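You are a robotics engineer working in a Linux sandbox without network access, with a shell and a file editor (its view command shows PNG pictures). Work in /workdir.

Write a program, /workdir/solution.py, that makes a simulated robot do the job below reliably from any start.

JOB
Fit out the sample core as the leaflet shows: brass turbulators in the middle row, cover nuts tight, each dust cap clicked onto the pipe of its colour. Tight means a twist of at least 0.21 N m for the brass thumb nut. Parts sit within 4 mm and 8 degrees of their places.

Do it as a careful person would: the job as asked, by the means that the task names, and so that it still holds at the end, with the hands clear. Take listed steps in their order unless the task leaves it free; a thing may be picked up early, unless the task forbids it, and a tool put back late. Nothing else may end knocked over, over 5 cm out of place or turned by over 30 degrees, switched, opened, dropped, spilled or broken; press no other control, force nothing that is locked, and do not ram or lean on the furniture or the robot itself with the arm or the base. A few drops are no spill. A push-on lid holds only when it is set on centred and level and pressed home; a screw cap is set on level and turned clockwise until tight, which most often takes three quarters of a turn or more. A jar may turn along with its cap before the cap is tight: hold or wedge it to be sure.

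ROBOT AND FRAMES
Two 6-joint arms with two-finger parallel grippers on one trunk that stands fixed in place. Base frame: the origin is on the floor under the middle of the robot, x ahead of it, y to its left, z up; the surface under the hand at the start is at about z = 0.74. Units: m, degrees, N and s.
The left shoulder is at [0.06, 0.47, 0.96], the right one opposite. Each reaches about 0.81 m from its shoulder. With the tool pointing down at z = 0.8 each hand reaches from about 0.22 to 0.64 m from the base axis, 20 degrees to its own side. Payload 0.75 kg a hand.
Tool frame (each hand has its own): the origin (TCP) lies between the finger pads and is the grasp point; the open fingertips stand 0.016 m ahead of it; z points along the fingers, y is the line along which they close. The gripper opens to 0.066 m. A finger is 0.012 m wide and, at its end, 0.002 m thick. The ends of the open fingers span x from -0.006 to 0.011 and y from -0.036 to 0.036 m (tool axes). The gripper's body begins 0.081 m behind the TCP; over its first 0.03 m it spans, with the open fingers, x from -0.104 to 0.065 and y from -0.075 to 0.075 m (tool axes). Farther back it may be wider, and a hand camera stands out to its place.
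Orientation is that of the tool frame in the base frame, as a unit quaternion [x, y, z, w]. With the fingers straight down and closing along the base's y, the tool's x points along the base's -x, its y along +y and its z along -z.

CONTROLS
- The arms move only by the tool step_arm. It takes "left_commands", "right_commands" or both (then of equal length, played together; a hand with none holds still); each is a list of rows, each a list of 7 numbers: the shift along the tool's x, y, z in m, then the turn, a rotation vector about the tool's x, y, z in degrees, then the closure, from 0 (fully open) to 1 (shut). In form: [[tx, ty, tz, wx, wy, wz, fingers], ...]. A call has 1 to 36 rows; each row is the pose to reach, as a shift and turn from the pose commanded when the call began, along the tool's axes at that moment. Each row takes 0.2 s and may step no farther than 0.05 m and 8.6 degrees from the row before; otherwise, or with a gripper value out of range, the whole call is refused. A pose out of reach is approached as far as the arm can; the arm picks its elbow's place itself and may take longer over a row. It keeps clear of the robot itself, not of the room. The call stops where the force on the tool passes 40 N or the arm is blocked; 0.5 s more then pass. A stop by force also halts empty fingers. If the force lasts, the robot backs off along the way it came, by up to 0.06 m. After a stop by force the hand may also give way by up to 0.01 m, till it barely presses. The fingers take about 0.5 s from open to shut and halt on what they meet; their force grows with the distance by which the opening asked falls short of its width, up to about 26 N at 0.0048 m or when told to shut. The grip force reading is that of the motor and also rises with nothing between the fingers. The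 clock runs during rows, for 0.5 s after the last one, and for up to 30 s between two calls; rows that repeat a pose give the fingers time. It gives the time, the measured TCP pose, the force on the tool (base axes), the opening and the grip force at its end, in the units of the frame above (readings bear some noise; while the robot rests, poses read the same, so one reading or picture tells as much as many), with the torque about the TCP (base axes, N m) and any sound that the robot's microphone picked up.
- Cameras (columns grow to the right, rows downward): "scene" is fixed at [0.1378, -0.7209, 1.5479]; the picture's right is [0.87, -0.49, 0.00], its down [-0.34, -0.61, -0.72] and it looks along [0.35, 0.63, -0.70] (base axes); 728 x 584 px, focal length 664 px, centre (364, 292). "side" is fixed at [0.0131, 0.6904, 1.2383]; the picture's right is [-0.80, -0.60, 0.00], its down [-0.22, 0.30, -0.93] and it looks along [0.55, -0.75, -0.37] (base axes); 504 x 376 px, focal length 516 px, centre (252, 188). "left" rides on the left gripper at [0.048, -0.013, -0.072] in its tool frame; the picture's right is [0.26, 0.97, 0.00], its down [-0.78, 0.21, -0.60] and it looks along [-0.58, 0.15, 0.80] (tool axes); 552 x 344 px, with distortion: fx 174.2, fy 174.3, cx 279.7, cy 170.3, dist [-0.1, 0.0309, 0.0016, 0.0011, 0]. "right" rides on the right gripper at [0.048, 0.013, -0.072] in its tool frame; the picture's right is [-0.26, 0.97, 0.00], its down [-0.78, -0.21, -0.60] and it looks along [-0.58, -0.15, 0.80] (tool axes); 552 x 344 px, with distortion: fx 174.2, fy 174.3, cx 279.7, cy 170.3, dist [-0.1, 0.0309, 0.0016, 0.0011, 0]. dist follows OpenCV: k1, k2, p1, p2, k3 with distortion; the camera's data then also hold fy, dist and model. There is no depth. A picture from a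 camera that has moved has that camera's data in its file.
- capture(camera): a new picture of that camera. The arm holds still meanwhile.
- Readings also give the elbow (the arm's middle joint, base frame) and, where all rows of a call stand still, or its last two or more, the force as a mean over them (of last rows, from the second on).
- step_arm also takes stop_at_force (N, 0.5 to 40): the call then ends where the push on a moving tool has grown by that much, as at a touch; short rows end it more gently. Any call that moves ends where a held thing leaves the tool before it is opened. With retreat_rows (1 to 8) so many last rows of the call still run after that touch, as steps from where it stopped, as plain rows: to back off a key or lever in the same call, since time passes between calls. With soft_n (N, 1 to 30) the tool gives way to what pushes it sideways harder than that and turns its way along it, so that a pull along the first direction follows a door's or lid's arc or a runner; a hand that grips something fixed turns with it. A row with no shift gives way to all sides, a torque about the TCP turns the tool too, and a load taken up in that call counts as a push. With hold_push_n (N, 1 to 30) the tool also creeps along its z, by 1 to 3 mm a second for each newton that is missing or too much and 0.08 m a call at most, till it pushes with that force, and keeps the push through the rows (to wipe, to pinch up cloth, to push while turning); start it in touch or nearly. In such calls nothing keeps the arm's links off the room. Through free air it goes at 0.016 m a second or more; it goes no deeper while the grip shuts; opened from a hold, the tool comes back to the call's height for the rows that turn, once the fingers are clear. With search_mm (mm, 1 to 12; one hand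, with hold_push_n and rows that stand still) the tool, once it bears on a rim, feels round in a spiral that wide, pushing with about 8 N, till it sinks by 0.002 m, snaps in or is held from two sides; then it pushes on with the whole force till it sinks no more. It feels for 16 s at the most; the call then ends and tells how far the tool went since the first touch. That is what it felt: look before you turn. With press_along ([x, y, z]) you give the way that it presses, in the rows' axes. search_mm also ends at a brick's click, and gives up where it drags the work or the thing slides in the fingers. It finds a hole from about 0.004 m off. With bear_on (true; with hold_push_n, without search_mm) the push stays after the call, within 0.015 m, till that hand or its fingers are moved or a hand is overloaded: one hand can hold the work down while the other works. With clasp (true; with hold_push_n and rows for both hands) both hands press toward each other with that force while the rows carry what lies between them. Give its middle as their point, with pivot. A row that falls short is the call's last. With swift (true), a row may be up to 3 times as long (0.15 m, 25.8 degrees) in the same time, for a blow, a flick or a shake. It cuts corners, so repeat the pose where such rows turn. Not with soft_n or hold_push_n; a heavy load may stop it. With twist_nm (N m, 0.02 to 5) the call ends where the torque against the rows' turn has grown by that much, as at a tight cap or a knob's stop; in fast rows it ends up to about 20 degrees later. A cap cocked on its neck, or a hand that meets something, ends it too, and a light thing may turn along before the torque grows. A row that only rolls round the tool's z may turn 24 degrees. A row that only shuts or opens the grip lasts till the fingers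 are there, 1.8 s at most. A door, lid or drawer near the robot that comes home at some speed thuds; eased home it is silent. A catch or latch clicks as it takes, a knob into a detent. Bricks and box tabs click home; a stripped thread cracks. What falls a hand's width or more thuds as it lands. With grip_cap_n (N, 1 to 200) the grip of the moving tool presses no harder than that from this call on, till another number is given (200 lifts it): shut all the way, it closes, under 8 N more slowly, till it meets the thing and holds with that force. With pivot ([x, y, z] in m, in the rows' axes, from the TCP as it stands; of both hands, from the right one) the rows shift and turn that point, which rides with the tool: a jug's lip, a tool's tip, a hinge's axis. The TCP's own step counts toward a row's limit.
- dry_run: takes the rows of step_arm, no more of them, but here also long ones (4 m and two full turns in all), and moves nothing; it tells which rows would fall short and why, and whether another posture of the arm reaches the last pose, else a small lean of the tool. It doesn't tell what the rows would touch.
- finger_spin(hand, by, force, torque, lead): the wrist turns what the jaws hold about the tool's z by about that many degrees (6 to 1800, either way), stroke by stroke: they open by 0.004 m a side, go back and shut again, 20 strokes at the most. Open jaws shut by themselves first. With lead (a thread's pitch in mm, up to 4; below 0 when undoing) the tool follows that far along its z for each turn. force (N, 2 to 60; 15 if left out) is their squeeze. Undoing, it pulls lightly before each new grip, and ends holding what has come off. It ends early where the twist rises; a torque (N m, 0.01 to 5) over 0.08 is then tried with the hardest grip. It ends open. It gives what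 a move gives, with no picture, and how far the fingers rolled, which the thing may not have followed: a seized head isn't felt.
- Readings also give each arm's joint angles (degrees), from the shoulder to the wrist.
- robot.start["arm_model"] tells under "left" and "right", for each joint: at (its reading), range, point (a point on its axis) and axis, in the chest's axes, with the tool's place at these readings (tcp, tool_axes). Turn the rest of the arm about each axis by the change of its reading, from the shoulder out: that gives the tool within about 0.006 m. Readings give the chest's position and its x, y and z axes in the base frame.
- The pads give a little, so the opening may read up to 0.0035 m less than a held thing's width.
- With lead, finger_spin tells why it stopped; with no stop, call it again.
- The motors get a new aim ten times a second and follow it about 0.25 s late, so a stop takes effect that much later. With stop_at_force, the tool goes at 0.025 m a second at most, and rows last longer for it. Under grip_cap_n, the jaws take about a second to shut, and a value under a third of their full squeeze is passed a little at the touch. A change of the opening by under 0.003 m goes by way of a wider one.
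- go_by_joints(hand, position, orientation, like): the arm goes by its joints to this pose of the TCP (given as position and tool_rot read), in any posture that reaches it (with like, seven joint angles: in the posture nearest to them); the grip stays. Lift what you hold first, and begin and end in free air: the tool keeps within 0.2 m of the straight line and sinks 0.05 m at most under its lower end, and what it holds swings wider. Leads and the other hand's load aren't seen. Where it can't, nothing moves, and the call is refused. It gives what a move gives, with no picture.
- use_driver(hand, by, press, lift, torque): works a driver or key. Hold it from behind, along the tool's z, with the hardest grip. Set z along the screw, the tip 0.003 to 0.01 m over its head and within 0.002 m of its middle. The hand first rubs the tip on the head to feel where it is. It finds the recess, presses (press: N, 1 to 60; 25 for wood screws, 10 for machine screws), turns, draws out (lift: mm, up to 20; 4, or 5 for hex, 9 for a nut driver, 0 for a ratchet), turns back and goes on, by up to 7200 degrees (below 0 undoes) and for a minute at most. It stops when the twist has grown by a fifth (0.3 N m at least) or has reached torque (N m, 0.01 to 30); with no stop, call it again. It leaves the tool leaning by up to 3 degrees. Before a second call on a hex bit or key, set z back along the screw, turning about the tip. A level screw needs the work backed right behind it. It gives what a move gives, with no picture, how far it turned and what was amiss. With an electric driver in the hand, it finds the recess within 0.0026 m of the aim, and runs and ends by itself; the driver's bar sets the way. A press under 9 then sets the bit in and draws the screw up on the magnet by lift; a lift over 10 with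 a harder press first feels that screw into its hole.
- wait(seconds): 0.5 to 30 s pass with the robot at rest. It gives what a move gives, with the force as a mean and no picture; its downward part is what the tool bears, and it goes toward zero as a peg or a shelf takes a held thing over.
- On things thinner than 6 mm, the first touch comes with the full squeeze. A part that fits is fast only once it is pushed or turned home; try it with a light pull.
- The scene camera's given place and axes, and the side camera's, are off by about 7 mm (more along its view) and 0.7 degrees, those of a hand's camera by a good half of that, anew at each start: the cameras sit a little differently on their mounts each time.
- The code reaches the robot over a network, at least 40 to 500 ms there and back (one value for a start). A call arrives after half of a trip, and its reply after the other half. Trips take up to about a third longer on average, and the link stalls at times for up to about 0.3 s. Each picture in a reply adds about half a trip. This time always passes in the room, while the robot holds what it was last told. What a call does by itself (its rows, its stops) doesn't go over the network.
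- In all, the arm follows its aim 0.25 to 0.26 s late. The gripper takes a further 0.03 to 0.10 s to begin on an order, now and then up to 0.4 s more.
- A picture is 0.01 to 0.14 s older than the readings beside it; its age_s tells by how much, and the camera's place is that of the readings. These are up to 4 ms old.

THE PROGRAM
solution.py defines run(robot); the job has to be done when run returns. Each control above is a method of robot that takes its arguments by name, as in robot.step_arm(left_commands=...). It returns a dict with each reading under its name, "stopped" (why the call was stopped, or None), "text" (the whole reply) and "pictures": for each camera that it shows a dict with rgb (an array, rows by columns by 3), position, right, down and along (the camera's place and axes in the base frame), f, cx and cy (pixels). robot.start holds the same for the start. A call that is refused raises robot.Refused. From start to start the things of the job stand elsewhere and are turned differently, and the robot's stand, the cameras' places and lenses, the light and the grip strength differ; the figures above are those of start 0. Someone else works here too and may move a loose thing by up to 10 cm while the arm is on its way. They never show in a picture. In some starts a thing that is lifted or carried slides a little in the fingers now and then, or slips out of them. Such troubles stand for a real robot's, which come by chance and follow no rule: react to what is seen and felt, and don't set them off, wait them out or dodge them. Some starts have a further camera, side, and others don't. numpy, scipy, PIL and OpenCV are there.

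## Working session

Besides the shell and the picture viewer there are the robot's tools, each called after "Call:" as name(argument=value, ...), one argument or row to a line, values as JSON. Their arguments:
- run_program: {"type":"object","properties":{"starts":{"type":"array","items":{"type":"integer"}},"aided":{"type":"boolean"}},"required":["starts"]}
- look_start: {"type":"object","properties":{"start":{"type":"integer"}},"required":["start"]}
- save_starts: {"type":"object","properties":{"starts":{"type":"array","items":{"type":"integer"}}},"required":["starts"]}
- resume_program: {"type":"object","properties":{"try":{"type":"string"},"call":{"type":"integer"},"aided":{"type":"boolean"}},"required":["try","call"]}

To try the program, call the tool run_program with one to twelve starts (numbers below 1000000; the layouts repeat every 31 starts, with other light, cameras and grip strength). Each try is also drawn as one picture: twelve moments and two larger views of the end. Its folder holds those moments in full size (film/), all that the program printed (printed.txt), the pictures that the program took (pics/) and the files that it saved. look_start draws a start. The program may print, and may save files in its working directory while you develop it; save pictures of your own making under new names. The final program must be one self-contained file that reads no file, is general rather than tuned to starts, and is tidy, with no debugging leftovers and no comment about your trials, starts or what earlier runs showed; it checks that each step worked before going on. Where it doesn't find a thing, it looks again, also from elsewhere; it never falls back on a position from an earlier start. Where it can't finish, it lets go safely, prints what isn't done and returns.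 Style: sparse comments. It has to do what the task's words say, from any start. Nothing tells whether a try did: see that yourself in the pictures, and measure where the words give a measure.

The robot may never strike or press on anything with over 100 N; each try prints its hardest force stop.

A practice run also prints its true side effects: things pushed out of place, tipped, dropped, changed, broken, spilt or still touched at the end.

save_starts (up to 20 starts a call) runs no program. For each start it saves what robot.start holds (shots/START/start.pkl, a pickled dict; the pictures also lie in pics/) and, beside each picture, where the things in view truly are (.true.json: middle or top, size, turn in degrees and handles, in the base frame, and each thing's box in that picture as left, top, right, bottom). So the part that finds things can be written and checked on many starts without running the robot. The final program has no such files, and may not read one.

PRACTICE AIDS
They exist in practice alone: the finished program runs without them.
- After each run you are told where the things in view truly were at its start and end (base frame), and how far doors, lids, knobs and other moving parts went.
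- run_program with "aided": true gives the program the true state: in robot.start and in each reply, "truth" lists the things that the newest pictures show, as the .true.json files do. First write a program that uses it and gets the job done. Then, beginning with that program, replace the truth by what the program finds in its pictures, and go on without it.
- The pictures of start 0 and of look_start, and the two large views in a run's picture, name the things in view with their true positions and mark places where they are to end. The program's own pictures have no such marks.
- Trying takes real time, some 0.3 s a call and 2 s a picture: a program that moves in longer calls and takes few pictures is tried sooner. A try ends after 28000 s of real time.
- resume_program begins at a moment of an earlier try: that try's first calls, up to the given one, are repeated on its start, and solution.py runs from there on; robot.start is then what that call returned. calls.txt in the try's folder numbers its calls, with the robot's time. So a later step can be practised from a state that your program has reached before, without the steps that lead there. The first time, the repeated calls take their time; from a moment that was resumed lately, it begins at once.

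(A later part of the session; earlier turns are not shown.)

```bash
cd /workdir && cat src/e_bench.py src/f_turb.py
```

```text
# ---------------------------------------------------------------- finding things

def viewpoint(point, distance, azimuth, lean, roll=0.0):
    """The tool's pose that shows a point in the clear part of the hand camera's picture."""
    R = leaning(azimuth, lean) @ rot(Z * roll)
    return frame(point - R @ (np.array([0.048, 0, -0.072]) + distance * unit(np.array([-0.17, 0, 1]))), R)


class Bench:
    """Both arms, and what their cameras have found."""

    def __init__(self, robot):
        self.robot = robot
        self.left, self.right = self.arms = [Arm(robot, "left"), Arm(robot, "right")]
        self.survey = Survey(self.arms)
        self.rack = self.busy = None
        self.lying, self.standing, self.doubted = [], [], []
        self.wanted = [THUMB_NUT, THUMB_NUT, RED_CAP, BLUE_CAP]
        self.covered = False

    @property
    def core(self):
        return self.survey.core

    @property
    def floor(self):
        """The height above which a hand is clear of everything."""
        return (COVER_TOP + NOZZLE if self.covered else SHEET + STUD) + 0.014

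    def park(self, arm):
        azimuth = -arm.sign * 12 * DEG
        home = frame(arm.chain.shoulder + 0.33 * heading(azimuth) + 0.03 * Z, leaning(azimuth, 10 * DEG))
        arm.travel(home, self.floor + 0.01)

    def call_on(self, arm):
        """Gives the bench to one arm; the other stands back."""
        for other in self.arms:
            if other is not arm and self.busy in (other, None):
                self.park(other)
        self.busy = arm

    def free_hand(self):
        """Puts back what the working hand still holds, opens it and raises it."""
        arm = self.busy
        if len(arm.load) and arm.spans(arm.width):
            with contextlib.suppress(Trouble):
                arm.travel(shifted(arm.source, 0.08 * Z), self.floor)
                arm.go(arm.source, pace=0.008)
        with contextlib.suppress(Trouble):
            arm.let_go(min(arm.width + 0.016, OPEN), 0.03)

    def persist(self, step, patience=8):
        """Does a step, and begins it anew after a mishap; a part that only got away is worth more tries."""
        while True:
            try:
                return step()
            except (Trouble, self.robot.Refused) as trouble:
                self.free_hand()
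                patience -= 1 if isinstance(trouble, Slipped) else 3
                if patience <= 0:
                    raise Trouble(trouble) from trouble
                print("Trying again:", trouble)

    def regard(self, arm, point, distance, swing=0.0, lean=30 * DEG, roll=0.0):
        """Takes a picture of a point, leaning farther where the arm is too short."""
        self.call_on(arm)
        while True:
            goal = viewpoint(point, distance, arm.bearing(point) + swing, lean, roll)
            if arm.stretch(goal) < STRETCH - 0.01:
                break
            lean, distance = min(lean + 2 * DEG, 50 * DEG), distance + 4 * MM
        arm.travel(shifted(goal, max(0.0, self.floor - arm.lowest(goal)) * Z), self.floor)
        return arm.look()

    def sight_fingers(self, arm, view):
        view.hidden, hidden = np.zeros_like(view.hidden), view.hidden
        model, T = fingers_model(arm.opening), inv(arm.mount_read)
        doubt = np.r_[3 * MM, 3 * MM, 4 * MM, [0.4 * DEG] * 3]
        fit = refine(view, model, search(view, model, T, np.diag(doubt), 1.2 * MM), 3 * doubt, prior=T)
        view.hidden = hidden
        if fit.share > 0.8:
            self.survey.add(arm, None, fit)
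        return fit.share > 0.8

    def sight_core(self, arm, view, places=None, swing=0.0):
        fits = []
        for place in places or [self.core]:
            T = inv(view.pose) @ place
            if swing:
                T = search(view, core_model, T, spread(T, sigmas(swing / 8, DEG), swing), 3 * MM)
            fits.append(refine(view, core_model, T, sigmas(0.02, 10 * DEG), (4, 2.5, 1.5) if swing else (2.5, 1.5)))
        fit = max(fits, key=lambda f: f.count)
        if fit.count < 110 or fit.share < 0.6:
            return False
        if self.core is None:
            place = view.pose @ fit.T
            self.survey.core = flat([*place[:2, 3], SHEET], yaw_of(place))
        self.survey.add(arm, view.q, fit)
        view.pose = arm.chain.forward(view.q + arm.offset)[0] @ arm.mount
        return True

    def calibrate(self, arm):
        ahead = np.array([0.56, 0.0, SHEET])
        for distance, shift, swing in ((0.28, 0, 0), (0.34, 0.12, 15), (0.34, -0.12, -15), (0.42, 0, 0)):
            centre = ahead + shift * Y if self.core is None else self.core[:3, 3]
            view = self.regard(arm, centre, distance, swing * DEG, 33 * DEG)
            self.sight_fingers(arm, view)
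            places = scan(view, core_model, centre, (0.16, 0.2), np.arange(-24, 25, 4) * DEG, keep=3)
            if self.sight_core(arm, view, places, 3 * DEG):
                break
        else:
            raise Trouble("the core is not in sight")
        seen = 0
        for n, (distance, swing, lean, roll) in enumerate((
                (0.2, 0, 38, 0), (0.21, 32, 28, 0), (0.24, 30, 42, -28), (0.33, 0, 45, 30), (0.26, -10, 15, -25),
                (0.21, -32, 28, 0), (0.22, -30, 44, 25), (0.18, 0, 30, 0))):
            view = self.regard(arm, self.core[:3, 3], distance, swing * DEG, lean * DEG, roll * DEG)
            if n % 3 == 0:
                self.sight_fingers(arm, view)
            seen += self.sight_core(arm, view, swing=(2 if n < 4 else 0.7) * DEG)
        if seen < 5:
            raise Trouble("the %s arm could not be calibrated" % arm.side)

    def fixed_blocks(self):
        core = self.core
        blocks = [block(core, HALF_SHEET, 0)]
        blocks += [block(core @ frame(stud), (0, 0), STUD, 4 * MM) for stud in STUDS]
        blocks += [block(core @ frame(pipe), (0, 0), 0, 9 * MM) for pipe in PIPES]
        blocks += [block(core, (0, PIPES[0][1]), -0.04, PIPE_RADIUS)]
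        blocks += [block(core @ frame((0.16 + d) * X + 0.04 * Y), (0.06, 0.14), 1.85 * d) for d in (0.015, 0.04, 0.07)]
        return blocks + self.standing + ([] if self.rack is None else [block(self.rack, HALF_RACK, 0)])

    def all_blocks(self, but=None):
        return self.fixed_blocks() + [part.block() for part in self.lying if part is not but]

    def remember(self, part):
        self.lying = [other for other in self.lying
                      if norm(other.p - part.p) > 0.018 and (other.kind is not part.kind or part.kind is THUMB_NUT)] + [part]

    def doubt(self, part):
        """Forgets a part, and has the next search pass its place by."""
        self.lying = [other for other in self.lying if other is not part]
        self.doubted.append(part.p)

    def spot_rounds(self, view, centre, half):
        """Notes the nuts and caps that a picture shows lying at a level, beside those that are known there."""
        for kind in dict.fromkeys(self.wanted):
            for spot in spots(view, kind.hue, centre + 8 * MM * Z, half):
                free = 5 * MM < gaps(spot[None], self.all_blocks())[0] < 9 * MM
                if free and all(norm(spot - p) > 0.015 for p in self.doubted) and kind.colours(view, spot):
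                    part = Loose(kind, spot).sight(view, lambda way: (18, 0, 14)[way.turns])
                    if part:
                        self.remember(part)

    def find_rounds(self):
        """Looks about until all the nuts and caps that are still wanted are known."""
        left, right = self.arms
        places = [(arm, x, y, TABLE) for arm, x, y in (
            (right, -0.15, -0.06), (right, -0.1, -0.24), (left, -0.15, 0.08), (right, -0.26, -0.2), (left, -0.26, 0),
            (right, 0.02, -0.2), (left, 0, 0.18), (right, -0.1, -0.4), (left, -0.2, 0.25))]
        if self.covered:
            places[2:2] = (right, 0, -0.03, COVER_TOP), (left, 0, 0.03, COVER_TOP)
        self.lying = [part for part in self.lying if gaps(part.p[None], self.fixed_blocks())[0] > 0]
        for arm, x, y, z in places:
            known = [part.kind for part in self.lying]
            if all(known.count(kind) >= self.wanted.count(kind) for kind in self.wanted):
                return
            centre = np.r_[put(self.core, [x, y, 0])[:2], z]
            view = self.regard(arm, centre, 0.27 if z == TABLE else 0.19, lean=14 * DEG)
            self.spot_rounds(view, centre, (0.22, 0.26) if z == TABLE else (0.08, 0.14))
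        self.doubted.clear()

    def find_round(self, kind):
        """The parts of a kind that may be taken next; one that lies on the cover comes first."""
        for _ in range(2):
            self.find_rounds()
            parts = [part for part in self.lying if part.kind is kind]
            if parts:
                return [part for part in parts if part.floor > TABLE] or parts
        raise Trouble("no %s is in sight" % kind.name)

    def examine(self, part, unchanged=False):
        """Makes sure how a part lies, by a close and unobstructed look at one of its ends."""
        def drawback(eye, azimuth):
            veiled = part.veiled(put(flat(part.p, azimuth), eye), self.all_blocks(part))
            return 6 * np.sin(azimuth - part.yaw) ** 2 * (part.turns == 1) + 50 * veiled

        options = [(*arm.face(part.p, pose, self.all_blocks(), lambda _: OPEN,
                              functools.partial(drawback, (pose @ arm.mount)[:3, 3])), arm, pose) for arm in self.arms
                   for lean in np.array([30, 15, 45]) * DEG for pose in [viewpoint(0 * Z, 0.15, 0, lean)]]
        cost, azimuth, arm, pose = min(options, key=lambda option: option[0] + (option[2] is not self.busy))
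        if cost > 30:
            return part
        self.call_on(arm)
        arm.travel(flat(part.p, azimuth) @ pose, self.floor)
        return self.confirm(part, arm.look(), unchanged)

    def confirm(self, part, view, unchanged):
        """Notes how a picture shows a known part."""
        self.lying.remove(part)
        for obstacle in self.all_blocks():
            if part.veiled(view.pose[:3, 3], [obstacle]):
                view.hide(put(inv(view.pose), filled(corners(obstacle))), 2)
        seen = part.sight(view, lambda way: 8 * way.lies_like(part))
        if seen:
            self.remember(seen)
        else:
            self.doubt(part)
        if not seen or unchanged and not seen.lies_like(part):
            raise Slipped("the %s is not as it was seen" % part.kind.name)
        return seen

    def free_places(self, blocks):
        """The roomiest places on the table that both arms reach."""
        places = np.array([(x, y, TABLE) for x in np.arange(0.29, 0.48, 0.02) for y in np.arange(-0.16, 0.17, 0.02)])
        far = [max(norm((place - arm.chain.shoulder)[:2]) for arm in self.arms) for place in places]
        merit = np.minimum(gaps(places, blocks, False), 0.08) - 0.5 * np.maximum(far, 0.57)
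        for _ in range(4):
            place = places[merit.argmax()]
            merit[np.linalg.norm(places - place, axis=1) < 0.06] = -np.inf
            yield place

    def pipe_for(self, kind):
        """The pipe that belongs to a cap, by the coloured band on either pipe."""
        for swing in np.array([0, 25, -25]) * DEG:
            for arm, (pipe, other) in ((self.left, PIPES), (self.right, PIPES[::-1]))[::1 if self.busy is self.left else -1]:
                p = put(self.core, pipe - BAND * Z)
                view = self.regard(arm, p, 0.2, swing * arm.sign, 35 * DEG)
                facing = p + PIPE_RADIUS * unit((view.pose[:3, 3] - p) * (X + Y))
                band = tone(view, facing + np.linspace(-3 * MM, 3 * MM, 7)[:, None] * Z)
                if band is not None and abs(band[RED] - band[BLUE]) > 0.6:
                    return pipe if (band[RED] > band[BLUE]) == (kind is RED_CAP) else other
        raise Trouble("the pipes' colours are not in sight")

    def find_rack(self):
        arm, guess = self.left, np.array([0.49, 0.24, SHEET])
        for shift, distance in ((0, 0.26), (0.07 * Y, 0.3), (-0.07 * X, 0.3), (0.07 * X, 0.34)):
            view = self.regard(arm, guess + shift, distance, 10 * DEG, 28 * DEG)
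            places = scan(view, rack_model, guess, (0.17, 0.18), np.arange(-56, 57, 4) * DEG, keep=3)
            fits = [refine(view, rack_model, inv(view.pose) @ T, sigmas(4 * MM, 2 * DEG) * (1, 1, 0.3, 0.1, 0.1, 1))
                    for T in places]
            fit = max(fits, key=lambda f: f.count)
            if fit.count > 130 and fit.share > 0.6:
                self.rack = levelled(view.pose @ fit.T)
                view = self.face_rack()
                if view:
                    return view
        raise Trouble("the rack is not in sight")

    def face_rack(self):
        """Looks at the tabs' faces, and makes sure of the rack's place."""
        swing = np.clip(yaw_of(self.rack) - self.left.bearing(self.rack[:3, 3]), -35 * DEG, 35 * DEG)
        view = self.regard(self.left, self.rack[:3, 3], 0.21, swing, 38 * DEG)
        fit = refine(view, rack_model, inv(view.pose) @ self.rack, sigmas(2 * MM, DEG) * (1, 1, 1, 0.1, 0.1, 1))
        if fit.count > 160 and fit.share > 0.62:
            self.rack = levelled(view.pose @ fit.T)
            return view


# ---------------------------------------------------------------- turbulators

TIP_GAP = 3.5 * MM
DROPS = np.array([1, 7, 13, 21, 30]) * MM
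LEANS = [float(lean) for lean in np.arange(6, 67, 3) * DEG]


class Hole:
    """A hole of the rack or the core, and the turbulator that hangs in it."""

    def __init__(self, p, metal=None, yaw=0.0):
        self.p, self.metal, self.yaw = p, metal, yaw

    def block(self):
        return block(flat(self.p, self.yaw), (HALF_TAB - 2 * MM, 0), TAB, 3 * MM)


@functools.cache
def tab_grip(lean):
    """The tool's pose on a tab that lies along x, in the frame of its hole."""
    R = leaning(0, lean)
    P = hand_cloud(0.0, 1)[0]
    low = (P[P[:, 2] > 0] @ R.T)[:, 2].min()
    return frame(-(R @ PINCH) * (X + Y) + (TIP_GAP - low) * Z, R)


def straddle(skew):
    """The opening that clears a tab which lies askew between the fingers."""
    return 14 * MM + 18 * MM * np.tan(abs(skew))


class Turbulators:
    def __init__(self, bench):
        self.bench = bench
        self.slots = []
        self.tubes = [Hole(put(bench.core, tube)) for tube in TUBES]
        self.along = yaw_of(bench.core) + 90 * DEG

    def read_rack(self):
        view, rack = self.bench.find_rack(), self.bench.rack
        self.slots = [Hole(put(rack, slot), yaw=yaw_of(rack) - 90 * DEG) for slot in SLOTS]
        wood = tone(view, put(rack, [(x, y, 0) for x in np.linspace(-0.085, 0.085, 12) for y in (-0.063, 0.063)]))
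        face = np.array([(0, y, z) for y in np.linspace(-8, 8, 5) for z in (7, 9, 11)]) * MM
        for hole, slot in zip(self.slots, SLOTS):
            seen = tone(view, put(rack, slot + face))
            if seen is not None:
                light, yellow = (seen - wood)[[LIGHT, YELLOW]]
                hole.metal = "brass" if yellow > 0.17 else "steel" if max(abs(light), -2 * yellow) > 0.2 else None
        metals = [slot.metal for slot in self.slots]
        if metals.count("brass") < len(MIDDLE_ROW) or metals.count("steel") < len(BACK_ROW + FRONT_ROW):
            raise Trouble("not all turbulators are in sight")

    def blocks(self, near, but=None):
        return self.bench.fixed_blocks() + [hole.block() for hole in self.slots + self.tubes
                                            if hole.metal and hole is not but and norm(hole.p - near) < 0.19]

    def plan(self, arm, source, target, along=None):
        """Cost, lean and the two azimuths for moving a turbulator; its tab may be wanted along a heading."""
        def skew(azimuth):
            return wrap(azimuth - source.yaw, np.pi)

        def pick_cost(azimuth):
            return (skew(azimuth) / (22 * DEG)) ** 2 if abs(skew(azimuth)) < 42 * DEG else np.inf

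        def place_cost(azimuth):
            if along is None:
                return (wrap(azimuth - self.along, np.pi) / (80 * DEG)) ** 2
            return (wrap(azimuth - along, np.pi) / (35 * DEG)) ** 2

        plans = []
        around_source, around_target = self.blocks(source.p), self.blocks(target.p, source)
        for lean in LEANS[3:]:
            grip = tab_grip(lean)
            second, place = min((arm.face(target.p + drop * Z, grip, around_target, lambda _: 8 * MM,
                                          lambda a: place_cost(a) + drop / 0.01, 0.11 - drop) for drop in DROPS[2::2]),
                                key=lambda option: option[0])
            if second < np.inf:
                first, pick = arm.face(source.p, grip, around_source, lambda a: straddle(skew(a)), pick_cost, 0.11)
                plans.append((first + second + (lean / (50 * DEG)) ** 2, lean, pick, place))
        return min(plans, key=lambda plan: plan[0], default=(np.inf,))

    def pick(self, arm, hole, lean, azimuth):
        """Draws a turbulator from its hole and gives its pose in the tool's frame."""
        goal = flat(hole.p, azimuth) @ tab_grip(lean)
        arm.travel(shifted(goal, 0.024 * Z), self.bench.floor, straddle(wrap(azimuth - hole.yaw, np.pi)))
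        arm.settle(put(inv(goal), hole.p), hole.p, np.array([17, 11, 4, 0]) * MM, 0.8 * MM, 2)
        held = arm.take(flat(hole.p, azimuth), [-BLADE * Z], MM)
        hole.yaw = azimuth
        arm.creep((BLADE + 0.012) * Z, pace=0.012, hold=0)
        return frame(held[:3, 3] * (X + Z), rot(Y * np.arctan2(held[0, 2], held[2, 2])))

    def in_hand(self, arm, held, doubt):
        """Where the blade hangs now; None if the hand is empty."""
        view = arm.look()
        for sigma in (doubt, 3 * doubt):
            T, clear = match(view, blade_model, inv(arm.mount) @ held @ frame(-3 * MM * Z),
                             np.array([1.2 * sigma, 0.4, 4, 0.3, sigma, 0.5]) * sigmas(MM, DEG), 0.7 * MM, int(300 * sigma))
            if clear > 0.56:
                return arm.mount @ T

    def insert(self, arm, hole, held, azimuth):
        """Lowers the held turbulator into a hole as far as there is room for the hand, and lets go."""
        def at(height):
            return flat(hole.p + height * Z, azimuth) @ inv(held)

        blocks = self.blocks(hole.p)
        drop = min(DROPS[::-1], key=lambda h: arm.strain(at(h)) + arm.crowding(at(h), 8 * MM, blocks) + h / 0.01)
        arm.travel(at(BLADE + 0.018), self.bench.floor)
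        for attempt in range(4):
            seen = self.in_hand(arm, held, 1 + 2 * min(attempt, 1))
            held = held if seen is None else seen
            tip = put(held, -BLADE * Z)
            if tilt_of(arm.tool @ held) > 3 * DEG:
                arm.travel(at(BLADE + 0.018), SHEET + 0.01)
            arm.settle(tip, hole.p, np.array([10, 5]) * MM, 1.0 * MM, 2)
            for depth in np.linspace(12 * MM, BLADE - drop, 3):
                arm.creep(hole.p - depth * Z - put(arm.tool, tip), pace=0.008)
                sunk = hole.p[2] - put(arm.tool, tip)[2]
                if arm.stopped or sunk < depth - 6 * MM:
                    break
            if sunk > 24 * MM:
                return arm.let_go(8 * MM, 0.03)
            arm.go(shifted(arm.tool, (sunk + 0.018) * Z), pace=0.012)
        raise Trouble("a turbulator does not go in")

    def shows_tab(self, view, hole, around=12):
        """Whether a picture shows a tab in a hole; notes how it is turned."""
        yaws = hole.yaw + np.arange(-around, around + 1, 24) * DEG
        T, clear = max((match(view, tab_model, inv(view.pose) @ flat(hole.p, yaw),
                              np.array([1, 1, 0.5, 0.5, 0.5, 8]) * sigmas(MM, DEG), 0.8 * MM, 100) for yaw in yaws),
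                       key=lambda found: found[1])
        if clear > 0.6:
            hole.yaw = yaw_of(view.pose @ T)
        return clear > 0.6

    def filled(self, hole):
        """Looks for a tab in a hole, from several sides if need be."""
        arms = self.bench.arms if hole in self.tubes else [self.bench.left]
        return any(self.shows_tab(self.bench.regard(arm, hole.p, 0.15, swing * DEG), hole, 84)
                   for arm in arms for swing in (0, -25, 25))

    def move(self, arm, source, target, along=None):
        metal, begun = source.metal, []

        def attempt():
            if begun:
                target.metal, source.metal = (metal if self.filled(hole) else None for hole in (target, source))
                if target.metal and not source.metal:
                    return
            if target.metal or not source.metal:
                raise Trouble("a %s turbulator is lost" % metal)
            cost, *plan = self.plan(arm, source, target, along)
            if cost == np.inf:
                raise Trouble("a turbulator is out of reach")
            begun.append(plan)
            self.carry(arm, source, target, *plan)

        self.bench.persist(attempt)

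    def carry(self, arm, source, target, lean, first, second):
        self.bench.call_on(arm)
        held = self.pick(arm, source, lean, first)
        metal, source.metal = source.metal, None
        self.insert(arm, target, held, second)
        target.metal, target.yaw = metal, second

    def route(self, tube, row, metal):
        """The moves that fill a tube; what the left arm cannot reach it leaves in a nearer tube for the right one."""
        left, right = self.bench.arms
        sources = [slot for slot in self.slots if slot.metal == metal]
        if not sources:
            raise Trouble("no %s turbulator is left" % metal)

        def fetch(target, along=None):
            return min(((self.plan(left, slot, target, along), (left, slot, target, along)) for slot in sources),
                       key=lambda option: option[0][0])

        plan, leg = fetch(tube)
        routes = [(plan[0], [leg])]
        stops = [stop for stop in self.tubes if not stop.metal and stop is not tube
                 and (stop in row or (stop in self.tubes[4:7]) != (metal == "brass"))]
        for stop in stops if plan[0] > 9 else []:
            first, leg = fetch(stop, right.bearing(stop.p))
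            if first[0] < np.inf:
                second = self.plan(right, Hole(stop.p, metal, first[3]), tube)
                routes.append((0.6 * (first[0] + second[0]) + (2 if stop in row else 4), [leg, (right, stop, tube)]))
        cost, route = min(routes, key=lambda option: option[0])
        if cost == np.inf:
            raise Trouble("a tube is out of reach")
        return route

    def fill(self, row, metal):
        for tube in row:
            for leg in self.route(tube, row, metal):
                self.move(*leg)
        view = self.bench.regard(self.bench.left, np.mean([tube.p for tube in row], 0), 0.16)
        if not all(self.shows_tab(view, tube) or self.filled(tube) for tube in row):
            raise Trouble("a tube is seen to be empty")

    def fit(self):
        self.bench.persist(self.read_rack)
        for row, metal in ((self.tubes[:4], "steel"), (self.tubes[4:7], "brass"), (self.tubes[7:], "steel")):
            self.fill(row, metal)
        self.bench.standing += [tube.block() for tube in self.tubes]
```

```bash
cd /workdir && cat src/g_plates.py
```

```text
# ---------------------------------------------------------------- gasket and cover

LYING = np.array([1, 1, 0.3, 0.1, 0.1, 1])
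YAWS = np.arange(-90, 90, 4) * DEG


def tip_grip(point, azimuth, lean, depth):
    """The tool's pose with the pads over a point and the fingertips this far below it."""
    return flat(point - (depth + TIP_GAP) * Z, azimuth) @ tab_grip(lean)


def likeness(R, misses):
    """The cost of a grip for being like those that have failed."""
    return sum(3 * np.exp(-(norm(R - miss) / 0.6) ** 2) for miss in misses)


class Plate:
    """A part that the right hand sets over the two studs while the left one watches.

    Its frame is in its top face, with the holes on y.
    """

    def __init__(self, bench):
        self.bench, self.arm = bench, bench.right
        self.T = self.held = self.trim = None
        self.whereabouts, self.unmoved, self.misses = put(bench.core, self.near), False, []
        self.holes = np.array(STUDS) - self.thick * Z
        self.underside = np.array([(x, y, -self.thick) for x in np.linspace(-0.061, 0.061, 9)
                                   for y in np.linspace(-0.1, 0.1, 15)])

    def lying_in(self, view, centre):
        places = scan(view, self.model, centre, (0.2, 0.2), YAWS, keep=3)
        fits = [refine(view, self.model, inv(view.pose) @ T, sigmas(4 * MM, 2 * DEG) * LYING) for T in places]
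        return max(fits, key=lambda fit: fit.score)

    def fallen_in(self, view, centre):
        """The best fit for a part that may have come to lean on something."""
        fits = []
        for height in (0.0, 0.03, 0.07):
            for place in scan(view, self.model, centre + height * Z, (0.1, 0.1), YAWS, 8 * MM, keep=2):
                T = search(view, self.model, inv(view.pose) @ place, np.diag(sigmas(0.012, 9 * DEG)), 5 * MM)
                T = search(view, self.model, T, np.diag(sigmas(4 * MM, 3 * DEG)), 2 * MM)
                fits.append(refine(view, self.model, T, sigmas(0.01, 8 * DEG)))
        return max(fits, key=lambda fit: fit.score)

    def find(self):
        centre = np.r_[self.whereabouts[:2], self.rest]
        for shift, distance in ((0, 0.26), (-0.08 * Y, 0.3), (0.08 * Y, 0.3), (-0.08 * X, 0.33), (0.08 * X, 0.33)):
            view = self.bench.regard(self.arm, centre + shift, distance)
            fit = level = self.lying_in(view, centre)
            if self.held is not None:
                fit = max(level, self.fallen_in(view, centre), key=lambda fit: fit.score + 30 * (fit is level))
            if fit.count > 90 and fit.share > 0.68:
                T = view.pose @ fit.T
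                T = (flat([*T[:2, 3], self.rest], yaw_of(T)) if fit is level else T) @ flat(0, np.pi * (T[0, 0] < 0))
                self.unmoved = self.T is not None and apart(self.T, T, 4 * MM, 3 * DEG) < 1
                self.T, self.whereabouts = T, T[:3, 3]
                return
        raise Trouble("the %s is not in sight" % self.name)

    def drawn_in(self, T):
        """The shift toward the shoulder after which the arm can raise the part."""
        inward = -heading(self.arm.bearing(T[:3, 3]))
        return next(s * inward for s in np.arange(0, 0.4, 0.01)
                    if self.arm.burden(shifted(T, s * inward), self.weight) < LIFTABLE or not self.weight)

    def plan(self):
        arm, place = self.arm, self.bench.core @ frame(self.seat * Z)
        options = [(np.inf, None)]
        for cost, grip in self.grips():
            T = self.T @ grip
            cost += arm.strain(T) + arm.strain(shifted(place @ grip, (STUD + 0.012) * Z))
            if cost < np.inf:
                near = shifted(T, self.drawn_in(T))
                cost += arm.strain(near) + 0.3 * arm.strain(shifted(near, 0.1 * Z)) + apart(T, near, 0.05, 1)
                options.append((cost + likeness(grip[:3, :3], self.misses), grip))
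        cost, grip = min(options, key=lambda option: option[0])
        if cost == np.inf:
            raise Trouble("the %s is out of reach" % self.name)
        return grip

    def draw_in(self):
        """Slides the held part nearer, along a free lane; to get there, the elbow lifts it aside."""
        arm, blocks, lanes = self.arm, self.bench.all_blocks(), []
        shift = self.drawn_in(arm.tool)
        for turn in np.arange(0, -45, -3) * DEG:
            swing = flat(arm.chain.shoulder, turn) @ frame(-arm.chain.shoulder)
            swept = [put(swing @ shifted(self.T, t * shift), self.underside) for t in np.linspace(0 if turn else 0.3, 1, 6)]
            lanes.append((min(gaps(np.vstack(swept) + 9 * MM * Z, blocks).min(), 7 * MM) + 0.002 * turn, turn, swing))
        _, turn, swing = max(lanes, key=lambda lane: lane[0])
        down = arm.tool
        if turn:
            arm.weight, up = self.weight, arm.hoisted(down, 0.028)
            arm.go(up, pace=0.006)
            arm.follow([arm.q - t * np.eye(6)[0] for t in steps_to(-turn, 2 * DEG)], lag=KEPT)
            arm.weight = 0.0
            arm.go(swing @ down, pace=0.005)
        arm.go(swing @ shifted(down, shift), pace=0.008)
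        arm.source = arm.tool

    def lookout(self, grip):
        """The left hand's pose that has the core in view and leaves room for the right one."""
        left, core = self.bench.left, self.bench.core
        carried = np.vstack([put(grip, hand_cloud(OPEN, self.arm.sign)[0]), self.underside * (X + Y)])
        taken = KDTree(np.vstack([put(core, carried) + height * Z for height in (0.03, 0.06, 0.09)]))
        options = [(left.strain(T) + distance / 0.02 + ((lean - 33) / 12) ** 2 + (swing / 25) ** 2, T)
                   for distance in np.arange(0.2, 0.37, 0.02) for swing in range(-40, 21, 10) for lean in range(21, 52, 6)
                   for T in [viewpoint(core[:3, 3] + 0.02 * Z, distance, left.bearing(core[:3, 3]) + swing * DEG, lean * DEG)]]
        for cost, T in sorted(options, key=lambda option: option[0]):
            if cost < np.inf and taken.query(put(T, hand_cloud(OPEN, left.sign)[0]))[0].min() > 0.035:
                return T
        raise Trouble("there is no room to watch the %s" % self.name)

    def keep_watch(self, grip):
        """Posts the left hand, and ties its pictures to what the part is to lie on."""
        left, base = self.bench.left, self.bench.core @ frame((self.seat - self.thick) * Z)
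        left.travel(self.lookout(grip), self.bench.floor, OPEN)
        seen = appears(left.look(), self.base_model, base)
        self.trim = np.eye(4) if seen is None else base @ inv(seen)

    def watch(self):
        view, hand = self.bench.left.look(), hand_cloud(round(self.arm.opening, 3), self.arm.sign)[0]
        view.pose = self.trim @ view.pose
        for piece in (hand[hand[:, 2] > -0.06], hand[hand[:, 2] < -0.05]):
            view.hide(put(inv(view.pose) @ self.arm.tool, piece), 2)
        return view

    def pick(self, grip):
        arm = self.arm
        arm.travel(shifted(self.T @ grip, 0.05 * Z), self.bench.floor, self.width + 0.016)
        T = appears(arm.look(), self.model, self.T)
        if T is not None:
            self.T = T if tilt_of(self.T) > DEG else levelled(T)
        elif not self.unmoved:
            raise Slipped("the %s has moved" % self.name)
        arm.dock(self.T @ grip, [PINCH], np.array([30, 16, 6, 0]) * MM, 0.8 * MM, 2)
        self.held = arm.take(self.T, self.underside, self.width)
        if norm(self.drawn_in(arm.tool)):
            self.draw_in()
        arm.weight = self.weight
        arm.go(shifted(arm.tool, 0.05 * Z), pace=0.01)

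    def pose_in(self, view, expected):
        """Where a picture shows the part; None if it is not about where it is expected."""
        T, sigma = inv(view.pose) @ expected, sigmas(2 * MM, 1.5 * DEG)
        starts = [T] + [search(view, self.held_model, T, np.diag(k * sigma), 1.5 * MM, 400) for k in (1, 2)]
        fit = max((refine(view, self.held_model, start, 2 * sigma, (3, 2, 1.5)) for start in starts),
                  key=lambda fit: fit.score)
        return view.pose @ fit.T if fit.count > 50 and fit.share > 0.55 else None

    def track(self, view):
        """Notes how the part lies in the fingers now."""
        seen = self.pose_in(view, self.arm.tool @ self.held)
        if seen is not None:
            self.held = inv(self.arm.tool) @ seen

    def depth_of(self, T):
        """How far the higher of the two holes has come down its stud."""
        return STUD - put(inv(self.bench.core) @ T, self.holes)[:, 2].max() - self.hollow

    def depth(self):
        self.track(self.watch())
        return self.depth_of(self.arm.tool @ self.held)

    def at_depth(self, depth, wobble=np.eye(4)):
        return self.bench.core @ frame((STUD + self.thick - self.hollow - depth) * Z) @ wobble @ inv(self.held)

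    def thread(self):
        """Lowers the part over the studs, circling lightly and ever wider while it rests on them."""
        arm = self.arm
        for heights, within in ((np.arange(self.hollow + 13 * MM, 8 * MM, -5 * MM), MM), ((6 * MM, 4 * MM), 0.6 * MM),
                                ((2.5 * MM,), 0.5 * MM)):
            self.track(self.watch())
            arm.dock(self.at_depth(0), put(self.held, self.holes), heights, within, 2)
        turns = np.linspace(0, 4 * np.pi, 21)
        for n, radius in enumerate(np.array([0, 2, 3, 4, 2.5, 5, 3.5, 6, 4.5, 7]) * MM):
            depth = (5 + min(n, 0.5 * n + 1)) * MM
            arm.go(*[self.at_depth(depth, flat(size * heading(a + n), 5 * size * np.sin((1.5 + n % 2) * a)))
                     for a, size in zip(turns, radius * np.sin(turns / 4) ** 2) if radius or not a], pace=0.003, lag=KEPT)
            if self.depth() > 3 * MM:
                arm.go(self.at_depth(self.release), pace=0.004, lag=KEPT)
                if self.depth() > 6.5 * MM:
                    return

    def is_down(self, places):
        """Whether the part is seen at one of these places, with both holes well down their studs."""
        view = self.watch()
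        return any(T is not None and self.depth_of(T) > 10 * MM and apart(T, place, 4 * MM, 3 * DEG) < 1
                   for place in places for T in [self.pose_in(view, place)])

    def set_on(self):
        arm = self.arm
        self.track(arm.look())
        over = self.at_depth(-0.02 - self.hollow)
        arm.travel(shifted(over, 0.01 * Z - 0.2 * Y - 0.03 * X), arm.lowest(over))
        arm.go(shifted(over, -2 * MM * heading(arm.bearing(over[:3, 3]))), pace=0.025)
        self.thread()
        places = (self.bench.core @ frame(self.seat * Z), arm.tool @ self.held)
        arm.let_go(self.width + 0.007, 0.05)
        if not self.is_down(places):
            self.bench.park(arm)
            if not self.is_down(places):
                raise Trouble("the %s has not come down on its seat" % self.name)

    def fit(self):
        self.bench.find_rounds()
        self.find()
        grip = self.plan()
        try:
            self.keep_watch(grip)
            self.pick(grip)
            self.set_on()
        except Slipped:
            if len(self.arm.load):
                self.whereabouts = put(self.arm.tool, self.held[:3, 3])
            raise
        except Trouble:
            self.misses.append(grip[:3, :3])
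            raise
        finally:
            self.bench.park(self.bench.left)


class Gasket(Plate):
    name, near, rest, weight = "gasket", np.array([-0.09, -0.28, 0]), TABLE + STAND + GASKET, 0.0
    thick = seat = GASKET
    width = HALF_SHEET[1] - HALF_WINDOW[1]
    model = held_model = staticmethod(gasket_model)
    base_model = staticmethod(core_model)
    hollow, release = 0.0, 15 * MM

    def grips(self):
        for along in np.array([0, -12, -24, -36]) * MM:
            for lean in np.arange(0, 53, 3) * DEG:
                yield ((along / 0.03) ** 2 + (lean / (40 * DEG)) ** 2,
                       tip_grip(np.array([along, self.width / 2 - HALF_SHEET[1], 0]), 0, lean, 7 * MM))

    def fit(self):
        super().fit()
        self.bench.standing.append(block(self.T, (0.069, 0.057), -GASKET))


class Cover(Plate):
    name, near, rest, weight = "cover", np.array([0.12, -0.28, 0]), TABLE + COVER, 0.45
    thick, seat = COVER, GASKET + COVER
    width = 2 * NOZZLE_RADIUS
    model = staticmethod(cover_model)
    held_model = staticmethod(functools.partial(cover_model, hue=ANY))
    base_model = staticmethod(gasket_model)
    hollow, release = 20.5 * MM, 14 * MM

    def grips(self):
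        for azimuth in np.arange(-10, 81, 5) * DEG:
            for lean in np.arange(15, 59, 3) * DEG:
                yield (lean / (40 * DEG)) ** 2, tip_grip(5 * MM * heading(azimuth) * np.sin(lean), azimuth, lean, -5 * MM)

    def fit(self):
        super().fit()
        top = self.bench.core @ frame(self.seat * Z)
        self.bench.standing += [block(top, HALF_COVER, 0), block(top, (0, 0), NOZZLE, NOZZLE_RADIUS)]
        self.bench.covered = True
```

```bash
cd /workdir && cat src/h_small.py src/i_run.py
```

```text
# ---------------------------------------------------------------- nuts and caps

PITCH, TIGHT = 1.25 * MM, 0.21
FORWARD, BACKWARD = 54 * DEG, -36 * DEG


@functools.cache
def side_grip(lean, depth):
    """The tool's pose on an upright round thing, in the frame of its top face, with the fingertips this far down it."""
    T = tab_grip(lean)
    return frame(-(T[:3, :3] @ PAD) * (X + Y) + (T[2, 3] - TIP_GAP - depth) * Z, T[:3, :3])


def circling(radius):
    """A level path that winds out to a radius and back."""
    return [radius * np.sin(a / 4) ** 2 * heading(a) for a in np.linspace(0, 2 * TURN, 21 if radius else 1)]


class Fitting:
    """A nut or a cap on its way from the table to the top of a post; its frame is in its top face."""

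    def __init__(self, bench, kind, post):
        self.bench, self.kind, self.post = bench, kind, post
        self.top = put(bench.core, post)
        self.wide, self.azimuths = 2 * kind.radius + 0.014, np.arange(0, 360, 10) * DEG
        self.arm = self.held = None
        self.misses = []

    def grip(self, lean):
        return side_grip(lean, self.depth)

    def grip_on(self, part, azimuth, lean):
        """The tool's pose on a loose part."""
        tips = (self.kind.height - self.depth, self.kind.radius - 6.5 * MM, 2.5 * MM)[part.turns]
        return flat([*part.p[:2], part.floor + tips], azimuth) @ side_grip(lean, 0.0)

    def veiled(self, arm, part, azimuth, lean):
        """How much of a part is hidden from the hand that waits over it."""
        eye = (self.grip_on(part, azimuth, lean) @ arm.mount)[:3, 3] + 0.04 * Z
        return part.veiled(eye, self.bench.all_blocks(part))

    def drawback(self, arm, part, lean, azimuth):
        """What speaks against a grip: a poor view, or its likeness to one that has failed."""
        return 12 * self.veiled(arm, part, azimuth, lean) ** 2 + likeness(leaning(azimuth, lean), self.misses)

    def pick(self, arm, part, azimuth, lean):
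        self.arm, bench = arm, self.bench
        self.misses.append(leaning(azimuth, lean))
        seen = self.veiled(arm, part, azimuth, lean) > 0.55 and bench.examine(part, True)
        bench.call_on(arm)
        arm.travel(shifted(self.grip_on(part, azimuth, lean), 0.04 * Z), bench.floor, self.wide)
        seen = seen or bench.confirm(part, arm.look(), True)
        bench.lying.remove(seen)
        azimuth += wrap(seen.yaw - part.yaw)
        arm.dock(self.grip_on(seen, azimuth, lean), [PAD], np.array([26, 14, 5, 0]) * MM, 0.8 * MM, 2)
        T = seen.T if seen.turns == 1 else Loose(self.kind, seen.p, azimuth, seen.turns).T
        across = put(inv(arm.tool) @ T, self.kind.rims)[:, 1]
        self.held = shifted(arm.take(T, self.kind.rims, np.ptp(across) - MM), -(across.min() + across.max()) / 2 * Y)
        self.misses.pop()
        arm.go(shifted(arm.tool, 0.04 * Z), pace=0.012, hold=0)

    def hover(self, goal):
        """Brings the tool over a pose, and makes sure how the part lies in the fingers."""
        arm = self.arm
        arm.travel(shifted(goal, 0.025 * Z), self.bench.floor)
        view, T = arm.look(), inv(arm.mount) @ self.held
        across = np.maximum(1 - unit(inv(T)[:3, 3]) ** 2, 0.25)
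        sigma = np.r_[across * (2 * MM, 0.4 * MM, 2 * MM), 0.5 * DEG, 2 * DEG, 1e-3]
        fits = [refine(view, self.kind.model, start, sigma)
                for start in (T, search(view, self.kind.model, T, np.diag(1.5 * sigma), MM, 200))]
        self.held = arm.mount @ max(fits, key=lambda fit: fit.count + 5 * (fit is fits[0])).T
        view.hide(put(inv(arm.mount) @ self.held, self.kind.rims), 2)
        return view

    def over(self, p, azimuth):
        """The tool's pose that stands the held part on a point."""
        return flat(p + self.kind.height * Z, azimuth) @ inv(self.held)

    def put_down(self, part, azimuth, lean):
        R = leaning(azimuth, lean)

        def goal():
            return frame(part.p - R @ put(self.held, -self.kind.wall / 2 * Z), R)

        self.hover(goal())
        self.arm.dock(goal(), [PAD], np.array([14, 6, 1, -2, -3]) * MM, 3 * MM, 0)
        self.arm.let_go(self.wide, 0.04)
        self.bench.remember(part)

    def ways_to_move(self, part, righting):
        """Azimuth and lean of each grip on a part, the lean to put it down with, and how it lies to the hand then."""
        carries = [] if righting else [(lean, lean) for lean in np.arange(BACKWARD, 64 * DEG, 0.9 * self.azimuths[1])]
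        for azimuth in part.yaw + np.arange(4) * TURN / 4 if part.turns == 1 else self.azimuths:
            for lean, after in [(BACKWARD, FORWARD), (FORWARD, BACKWARD)] + carries:
                x, y, z = np.rint(rot((lean - after) * Y) @ rot(-azimuth * Z) @ part.T[:3, 2]).astype(int)
                if lean == after or 1 - z < part.turns:
                    yield azimuth, lean, after, np.arctan2(y, x), 1 - z

    def plan_move_to(self, part, place, blocks):
        """How to bring a part to a place; one that has fallen over is given a quarter turn on the way, if it can be."""
        def effort(arm, part, azimuth, lean):
            return arm.effort(self.grip_on(part, azimuth, lean), self.wide, blocks) + ((lean - 20 * DEG) / (50 * DEG)) ** 2

        @functools.cache
        def sequel(yaw, turns):
            return 8 + best(Loose(self.kind, place, yaw, turns), True)[0] if turns else 0

        @functools.cache
        def ending(arm, lean, skew, turns):
            ends = [(effort(arm, end, azimuth, lean), end, azimuth)
                    for azimuth in self.azimuths for end in [Loose(self.kind, place, azimuth + skew, turns)]]
            return min(((cost + sequel(round(end.yaw % TURN, 6) * (turns == 1), turns), end, azimuth, lean)
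                        for cost, end, azimuth in ends if cost < np.inf), key=lambda end: end[0], default=(np.inf,))

        def best(part, righting):
            picks = [(effort(arm, part, azimuth, lean), arm, (part, azimuth, lean), then)
                     for arm in self.bench.arms for azimuth, lean, *then in self.ways_to_move(part, righting)]
            return min(((cost + end[0] + (0 if righting else self.drawback(arm, part, pick[2], pick[1])), arm, pick, end[1:])
                        for cost, arm, pick, then in picks if cost < np.inf for end in [ending(arm, *then)]),
                       key=lambda plan: plan[0], default=(np.inf,))

        return best(part, False)

    def plan_move(self, part):
        blocks, plans = self.bench.all_blocks(part), []
        for place in [*self.bench.free_places(blocks)] + ([part.p] if part.turns else []):
            plans.append(self.plan_move_to(part, place, blocks))
            if plans[-1][0] < 8 + 8 * part.turns:
                break
        return min(plans, key=lambda plan: plan[0])

    def ferry(self, parts):
        """Moves one of the parts to a roomy place; in a tight spot the fingers open less and grip higher."""
        snug, plans = copy.copy(self), []
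        snug.wide, snug.depth, snug.azimuths = self.wide - 6 * MM, self.depth - 3.5 * MM, np.arange(0, 360, 5) * DEG
        for mover in (self, snug):
            plans += [(cost + 2 * (mover is snug), mover, plan) for cost, *plan in map(mover.plan_move, parts)]
            cost, mover, plan = min(plans, key=lambda plan: plan[0])
            if cost < 10 + 8 * parts[0].turns:
                break
        if cost == np.inf:
            for part in parts:
                self.bench.doubt(part)
            raise Trouble("the %s is out of reach" % self.kind.name)
        mover.pick(plan[0], *plan[1])
        mover.put_down(*plan[2])

    def fetch(self):
        """Picks the part up with the arm and the lean that suit its place, and gives the azimuth to begin with.

        A part that has fallen over, or that only the other arm reaches, is first set upright between the arms.
        """
        bench = self.bench
        bench.find_round(self.kind)
        ends = {(arm, lean): self.way_on(arm, lean) for arm in bench.arms for lean in LEANS}
        least = min(cost for cost, _ in ends.values())
        if least == np.inf:
            raise Trouble("the place of the %s is out of reach" % self.kind.name)
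        for moves in range(5):
            parts = bench.find_round(self.kind)
            plans = [(cost + first, (arm, part, pick, lean), azimuth) for (arm, lean), (cost, azimuth) in ends.items()
                     if cost < least + 8 for part in parts if not part.turns
                     for first, pick in [arm.face(part.p + self.kind.wall / 2 * Z, self.grip(lean), bench.all_blocks(part),
                                                  lambda _: self.wide, functools.partial(self.drawback, arm, part, lean))]]
            cost, pick, azimuth = min(plans, key=lambda plan: plan[0], default=(np.inf, None, None))
            if cost < least + 10 or moves and cost < np.inf:
                self.pick(*pick)
                return azimuth
            self.ferry([bench.examine(part) if part.turns else part for part in parts])
        raise Trouble("the %s does not come to stand within reach" % self.kind.name)

    def approach(self, azimuth):
        """Lowers the held part until it all but touches the post."""
        seat = frame((GASKET + COVER) * Z)
        cover = appears(self.hover(self.over(self.top, azimuth)), covered_model, self.bench.core @ seat)
        if cover is not None:
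            self.top = put(cover @ inv(seat), self.post)
        self.arm.dock(self.over(self.top, azimuth), put(self.held, [-self.kind.height * Z]),
                      np.array([16, 10, 6, 4]) * MM, 0.5 * MM, 3)
        self.arm.go(self.over(self.top - MM * Z, azimuth), pace=0.003, hold=1, lag=KEPT)

    def rub(self, radius, azimuth, force):
        """Circles the held part on the post's top, bearing lightly on it."""
        self.arm.go(*[self.over(self.top + d - MM * Z, azimuth) for d in circling(radius)], pace=0.003, lag=KEPT, press=force)

    def foot(self):
        """Where the held part's foot is, from the post's top."""
        return put(self.arm.tool @ self.held, -self.kind.height * Z) - self.top


class Nut(Fitting):
    depth, turned = 10.5 * MM, None

    def arc(self, arm, lean):
        """The azimuths through which the hand can swing about the stud, clockwise."""
        blocks, runs = self.bench.fixed_blocks(), [[]]
        for azimuth in arm.bearing(self.top) + np.arange(66, -67, -6) * DEG:
            T = flat(self.top + 6 * MM * Z, azimuth) @ self.grip(lean)
            if arm.bowed(T) and arm.strain(shifted(T, 0.012 * Z)) < 3.3 and arm.crowding(T, self.wide, blocks) < 1:
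                runs[-1].append(azimuth)
            else:
                runs.append([])
        return max(runs, key=len)

    def way_on(self, arm, lean):
        arc = self.arc(arm, lean)
        return (200 / len(arc) + (lean / (40 * DEG)) ** 2, arc) if len(arc) > 9 else (np.inf, None)

    def holds(self, azimuth):
        """Whether the stud keeps the nut from being shifted sideways."""
        feet = []
        for side in (1, -1, 0):
            self.arm.go(self.over(self.top + 5 * MM * side * heading(azimuth + TURN / 4), azimuth), pace=0.003, lag=KEPT)
            feet.append(self.foot())
        self.dbg('span %.1f' % (norm(feet[0] - feet[1]) / MM))
        return norm(feet[0] - feet[1]) < 5.5 * MM

    def start(self, arc):
        """Sets the nut on the stud, and turns it until the thread has taken it."""
        arm = self.arm
        for radius in np.array([0, 2.5, 3.5, 3, 4.5]) * MM:
            self.approach(arc[0])
            self.rub(radius, arc[0], 2.5)
            arm.follow(arm.joints([self.over(self.top - MM * Z, azimuth) for azimuth in arc]), press=2.5)
            self.dbg('first')
            if self.holds(arc[-1]):
                self.turned = arc[0] - arc[-1]
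                return arm.let_go(self.wide - 0.003)
        raise Trouble("a thumb nut does not take the thread")

    def stroke(self, arc, lean, twist):
        """Grips the nut at the start of an arc and turns it through that; True if this twist stops it."""
        arm, grip = self.arm, self.grip(lean)
        middle = self.top + (NUT - min(PITCH * self.turned / TURN, STUD - GASKET - COVER - MM) - MM) * Z
        now = arc[0] - (arc[0] + 0.5 - yaw_of(arm.tool @ inv(grip))) % TURN + 0.5
        back = np.linspace(now, arc[0], 2 + int(abs(now - arc[0]) / (7 * DEG)))
        arm.follow(arm.joints([flat(middle + MM * Z, azimuth) @ grip for azimuth in back]), 1 - (self.wide - 0.003) / OPEN)
        arm.grip(0, rows=3)
        if abs(arm.opening - 2 * NUT_RADIUS) > 6 * MM:
            self.turned = None
            raise Slipped("the thumb nut is not on its stud")
        A = arm.tool @ inv(grip)
        arm.follow(arm.joints([flat(middle, azimuth) @ grip for azimuth in arc[1:]]), hold=1, twist_nm=twist)
        B, stopped = arm.tool @ inv(grip), "torque" in (arm.stopped or "")
        turn = wrap(yaw_of(A) - yaw_of(B))
        self.turned += turn
        if turn > 40 * DEG and not stopped:  # the gripped nut leads the hand round the stud's true axis
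            R = rot(-turn * Z)[:2, :2]
            axis = np.linalg.solve(np.eye(2) - R, B[:2, 3] - R @ A[:2, 3])
            self.top[:2] += 0.6 * np.clip(axis - self.top[:2], -3 * MM, 3 * MM)
        self.dbg('stroke %.0f %.0f %s %.2f' % (self.turned / DEG, turn / DEG, stopped, twist))
        arm.grip(self.wide - 0.003, rows=2)
        return stopped

    def tighten(self):
        """Runs the nut down in long strokes, tightens it in short ones, and makes sure of the twist."""
        lean = min(LEANS, key=lambda lean: self.way_on(self.arm, lean)[0])
        arc = self.arc(self.arm, lean)
        if self.arm.tool[2, 3] > self.top[2] + 0.03:
            self.arm.travel(flat(self.top + NUT * Z, arc[0]) @ self.grip(lean), self.bench.floor, self.wide)
        shorts = [np.linspace(arc[0], arc[0] - 34 * DEG, 10) - ahead for ahead in np.array([0, 10, 20]) * DEG]
        while self.turned < 6.05 * TURN:
            if self.stroke(arc, lean, 0.15) and self.turned > 5.6 * TURN:
                break
        for _ in range(4):
            for short in 2 * shorts:
                self.stroke(short, lean, 0.5)
            if any(self.stroke(short, lean, TIGHT + 0.02) for short in shorts):
                return
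        raise Trouble("a thumb nut does not get tight")

    def fit(self):
        if self.turned is None:
            self.start(self.fetch())
        self.tighten()
        self.arm.let_go(self.wide, 0.04)
        self.bench.wanted.remove(self.kind)
        self.bench.standing.append(block(frame(self.top), (0, 0), 7 * MM, NUT_RADIUS))


class Cap(Fitting):
    depth, way = 9 * MM, None

    def __init__(self, bench, kind):
        super().__init__(bench, kind, bench.pipe_for(kind))

    def way_on(self, arm, lean):
        cost, azimuth = arm.face(self.top + 4 * MM * Z, self.grip(lean), self.bench.fixed_blocks(), lambda _: self.wide)
        return cost + (lean / (35 * DEG)) ** 2, azimuth

    def slip_on(self, azimuth):
        """Lowers the cap over the pipe, circling lightly while it rests on the rim."""
        for radius, force in ((0, 3), (2, 3.5), (3, 4.5), (4, 5.5), (5, 6.5)):
            self.rub(radius * MM, azimuth, force)
            self.dbg('slip')
            if self.foot()[2] < -3 * MM:
                self.arm.go(self.over(self.top - 10 * MM * Z, azimuth), pace=0.003, lag=KEPT, press=2)
                self.dbg('on')
                if self.foot()[2] < -6.5 * MM:
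                    return True
        return False

    def press(self, forces):
        """Presses down ever harder until the cap snaps on or the hand slides, then eases off short of a pull."""
        arm, start = self.arm, self.arm.tool
        for force in forces:
            arm.push(force)
            self.dbg('press %d' % force)
            if self.clicked() or norm((arm.tool - start)[:3, 3]) > 9 * MM:
                break
        arm.push(5)
        self.dbg('eased')

    def clicked(self):
        return self.arm.heard.rfind("snap") > self.arm.heard.rfind("pop")

    def thumb(self, azimuth, lean):
        """Presses on the cap's top with the shut fingertips; off its middle it cocks, so several spots are tried."""
        arm = self.arm
        for spot in [0 * Z, 0 * Z, *ring(2.5 * MM, 4)]:
            if self.clicked():
                break
            goal = tip_grip(self.top + spot + (CAP - 12 * MM) * Z, azimuth, lean, 0.0)
            arm.travel(shifted(goal, 0.02 * Z), self.top[2] + 0.02, 0.0)
            arm.dock(goal, [PINCH], np.array([12, 6, 2, -2]) * MM, 2 * MM, 0)
            self.press((10, 16, 22))
            arm.go(shifted(arm.tool, 0.03 * Z), pace=0.012)

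    def set_on(self, azimuth):
        """Presses the held cap on; one that does not click is drawn back and let go, so that it sits straight."""
        arm = self.arm
        for _ in range(3):
            arm.heard = ""
            self.approach(azimuth)
            if self.slip_on(azimuth):
                self.press((8, 12, 16, 20))
                if not self.clicked():
                    arm.go(shifted(arm.tool, min(8 * MM, -7 * MM - self.foot()[2]) * Z), pace=0.003)
                    self.dbg('again')
                arm.let_go(self.wide - 0.004, 0.04)
                self.dbg('released')
                return azimuth, np.arccos(-self.held[2, 2])
        raise Trouble("the %s does not go over its pipe" % self.kind.name)

    def fit(self):
        if self.way is None:
            self.way = self.set_on(self.fetch())
            self.bench.wanted.remove(self.kind)
            self.bench.standing.append(block(frame(self.top), (0, 0), CAP - 12 * MM, CAP_RADIUS))
        self.thumb(*self.way)
        if not self.clicked():
            raise Trouble("the %s is on its pipe, but no click was heard" % self.kind.name)


# ---------------------------------------------------------------- the job

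def run(robot):
    bench = Bench(robot)

    def calibrate():
        for arm in bench.arms[::-1]:
            bench.persist(lambda: bench.calibrate(arm))

    stages = [
        [("finding the core", calibrate)],
        [("turbulators", lambda: Turbulators(bench).fit())],
        [("gasket", lambda: bench.persist(Gasket(bench).fit))],
        [("cover", lambda: bench.persist(Cover(bench).fit))],
        [(side + " thumb nut", lambda stud=stud: bench.persist(Nut(bench, THUMB_NUT, stud + STUD * Z).fit))
         for side, stud in zip(("right", "left"), STUDS[::-1])],
        [(kind.name, lambda kind=kind: bench.persist(Cap(bench, kind).fit)) for kind in (RED_CAP, BLUE_CAP)]]
    undone = []
    for stage in stages:
        if undone:
            undone += [name for name, _ in stage]
            continue
        for name, step in stage:
            try:
                step()
            except (Trouble, robot.Refused) as trouble:
                print("%s: %s" % (name, trouble))
                undone.append(name)
    with contextlib.suppress(Trouble, robot.Refused):
        bench.park(bench.busy)
    print("Not done: " + ", ".join(undone) if undone else "The core is fitted out.")
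```

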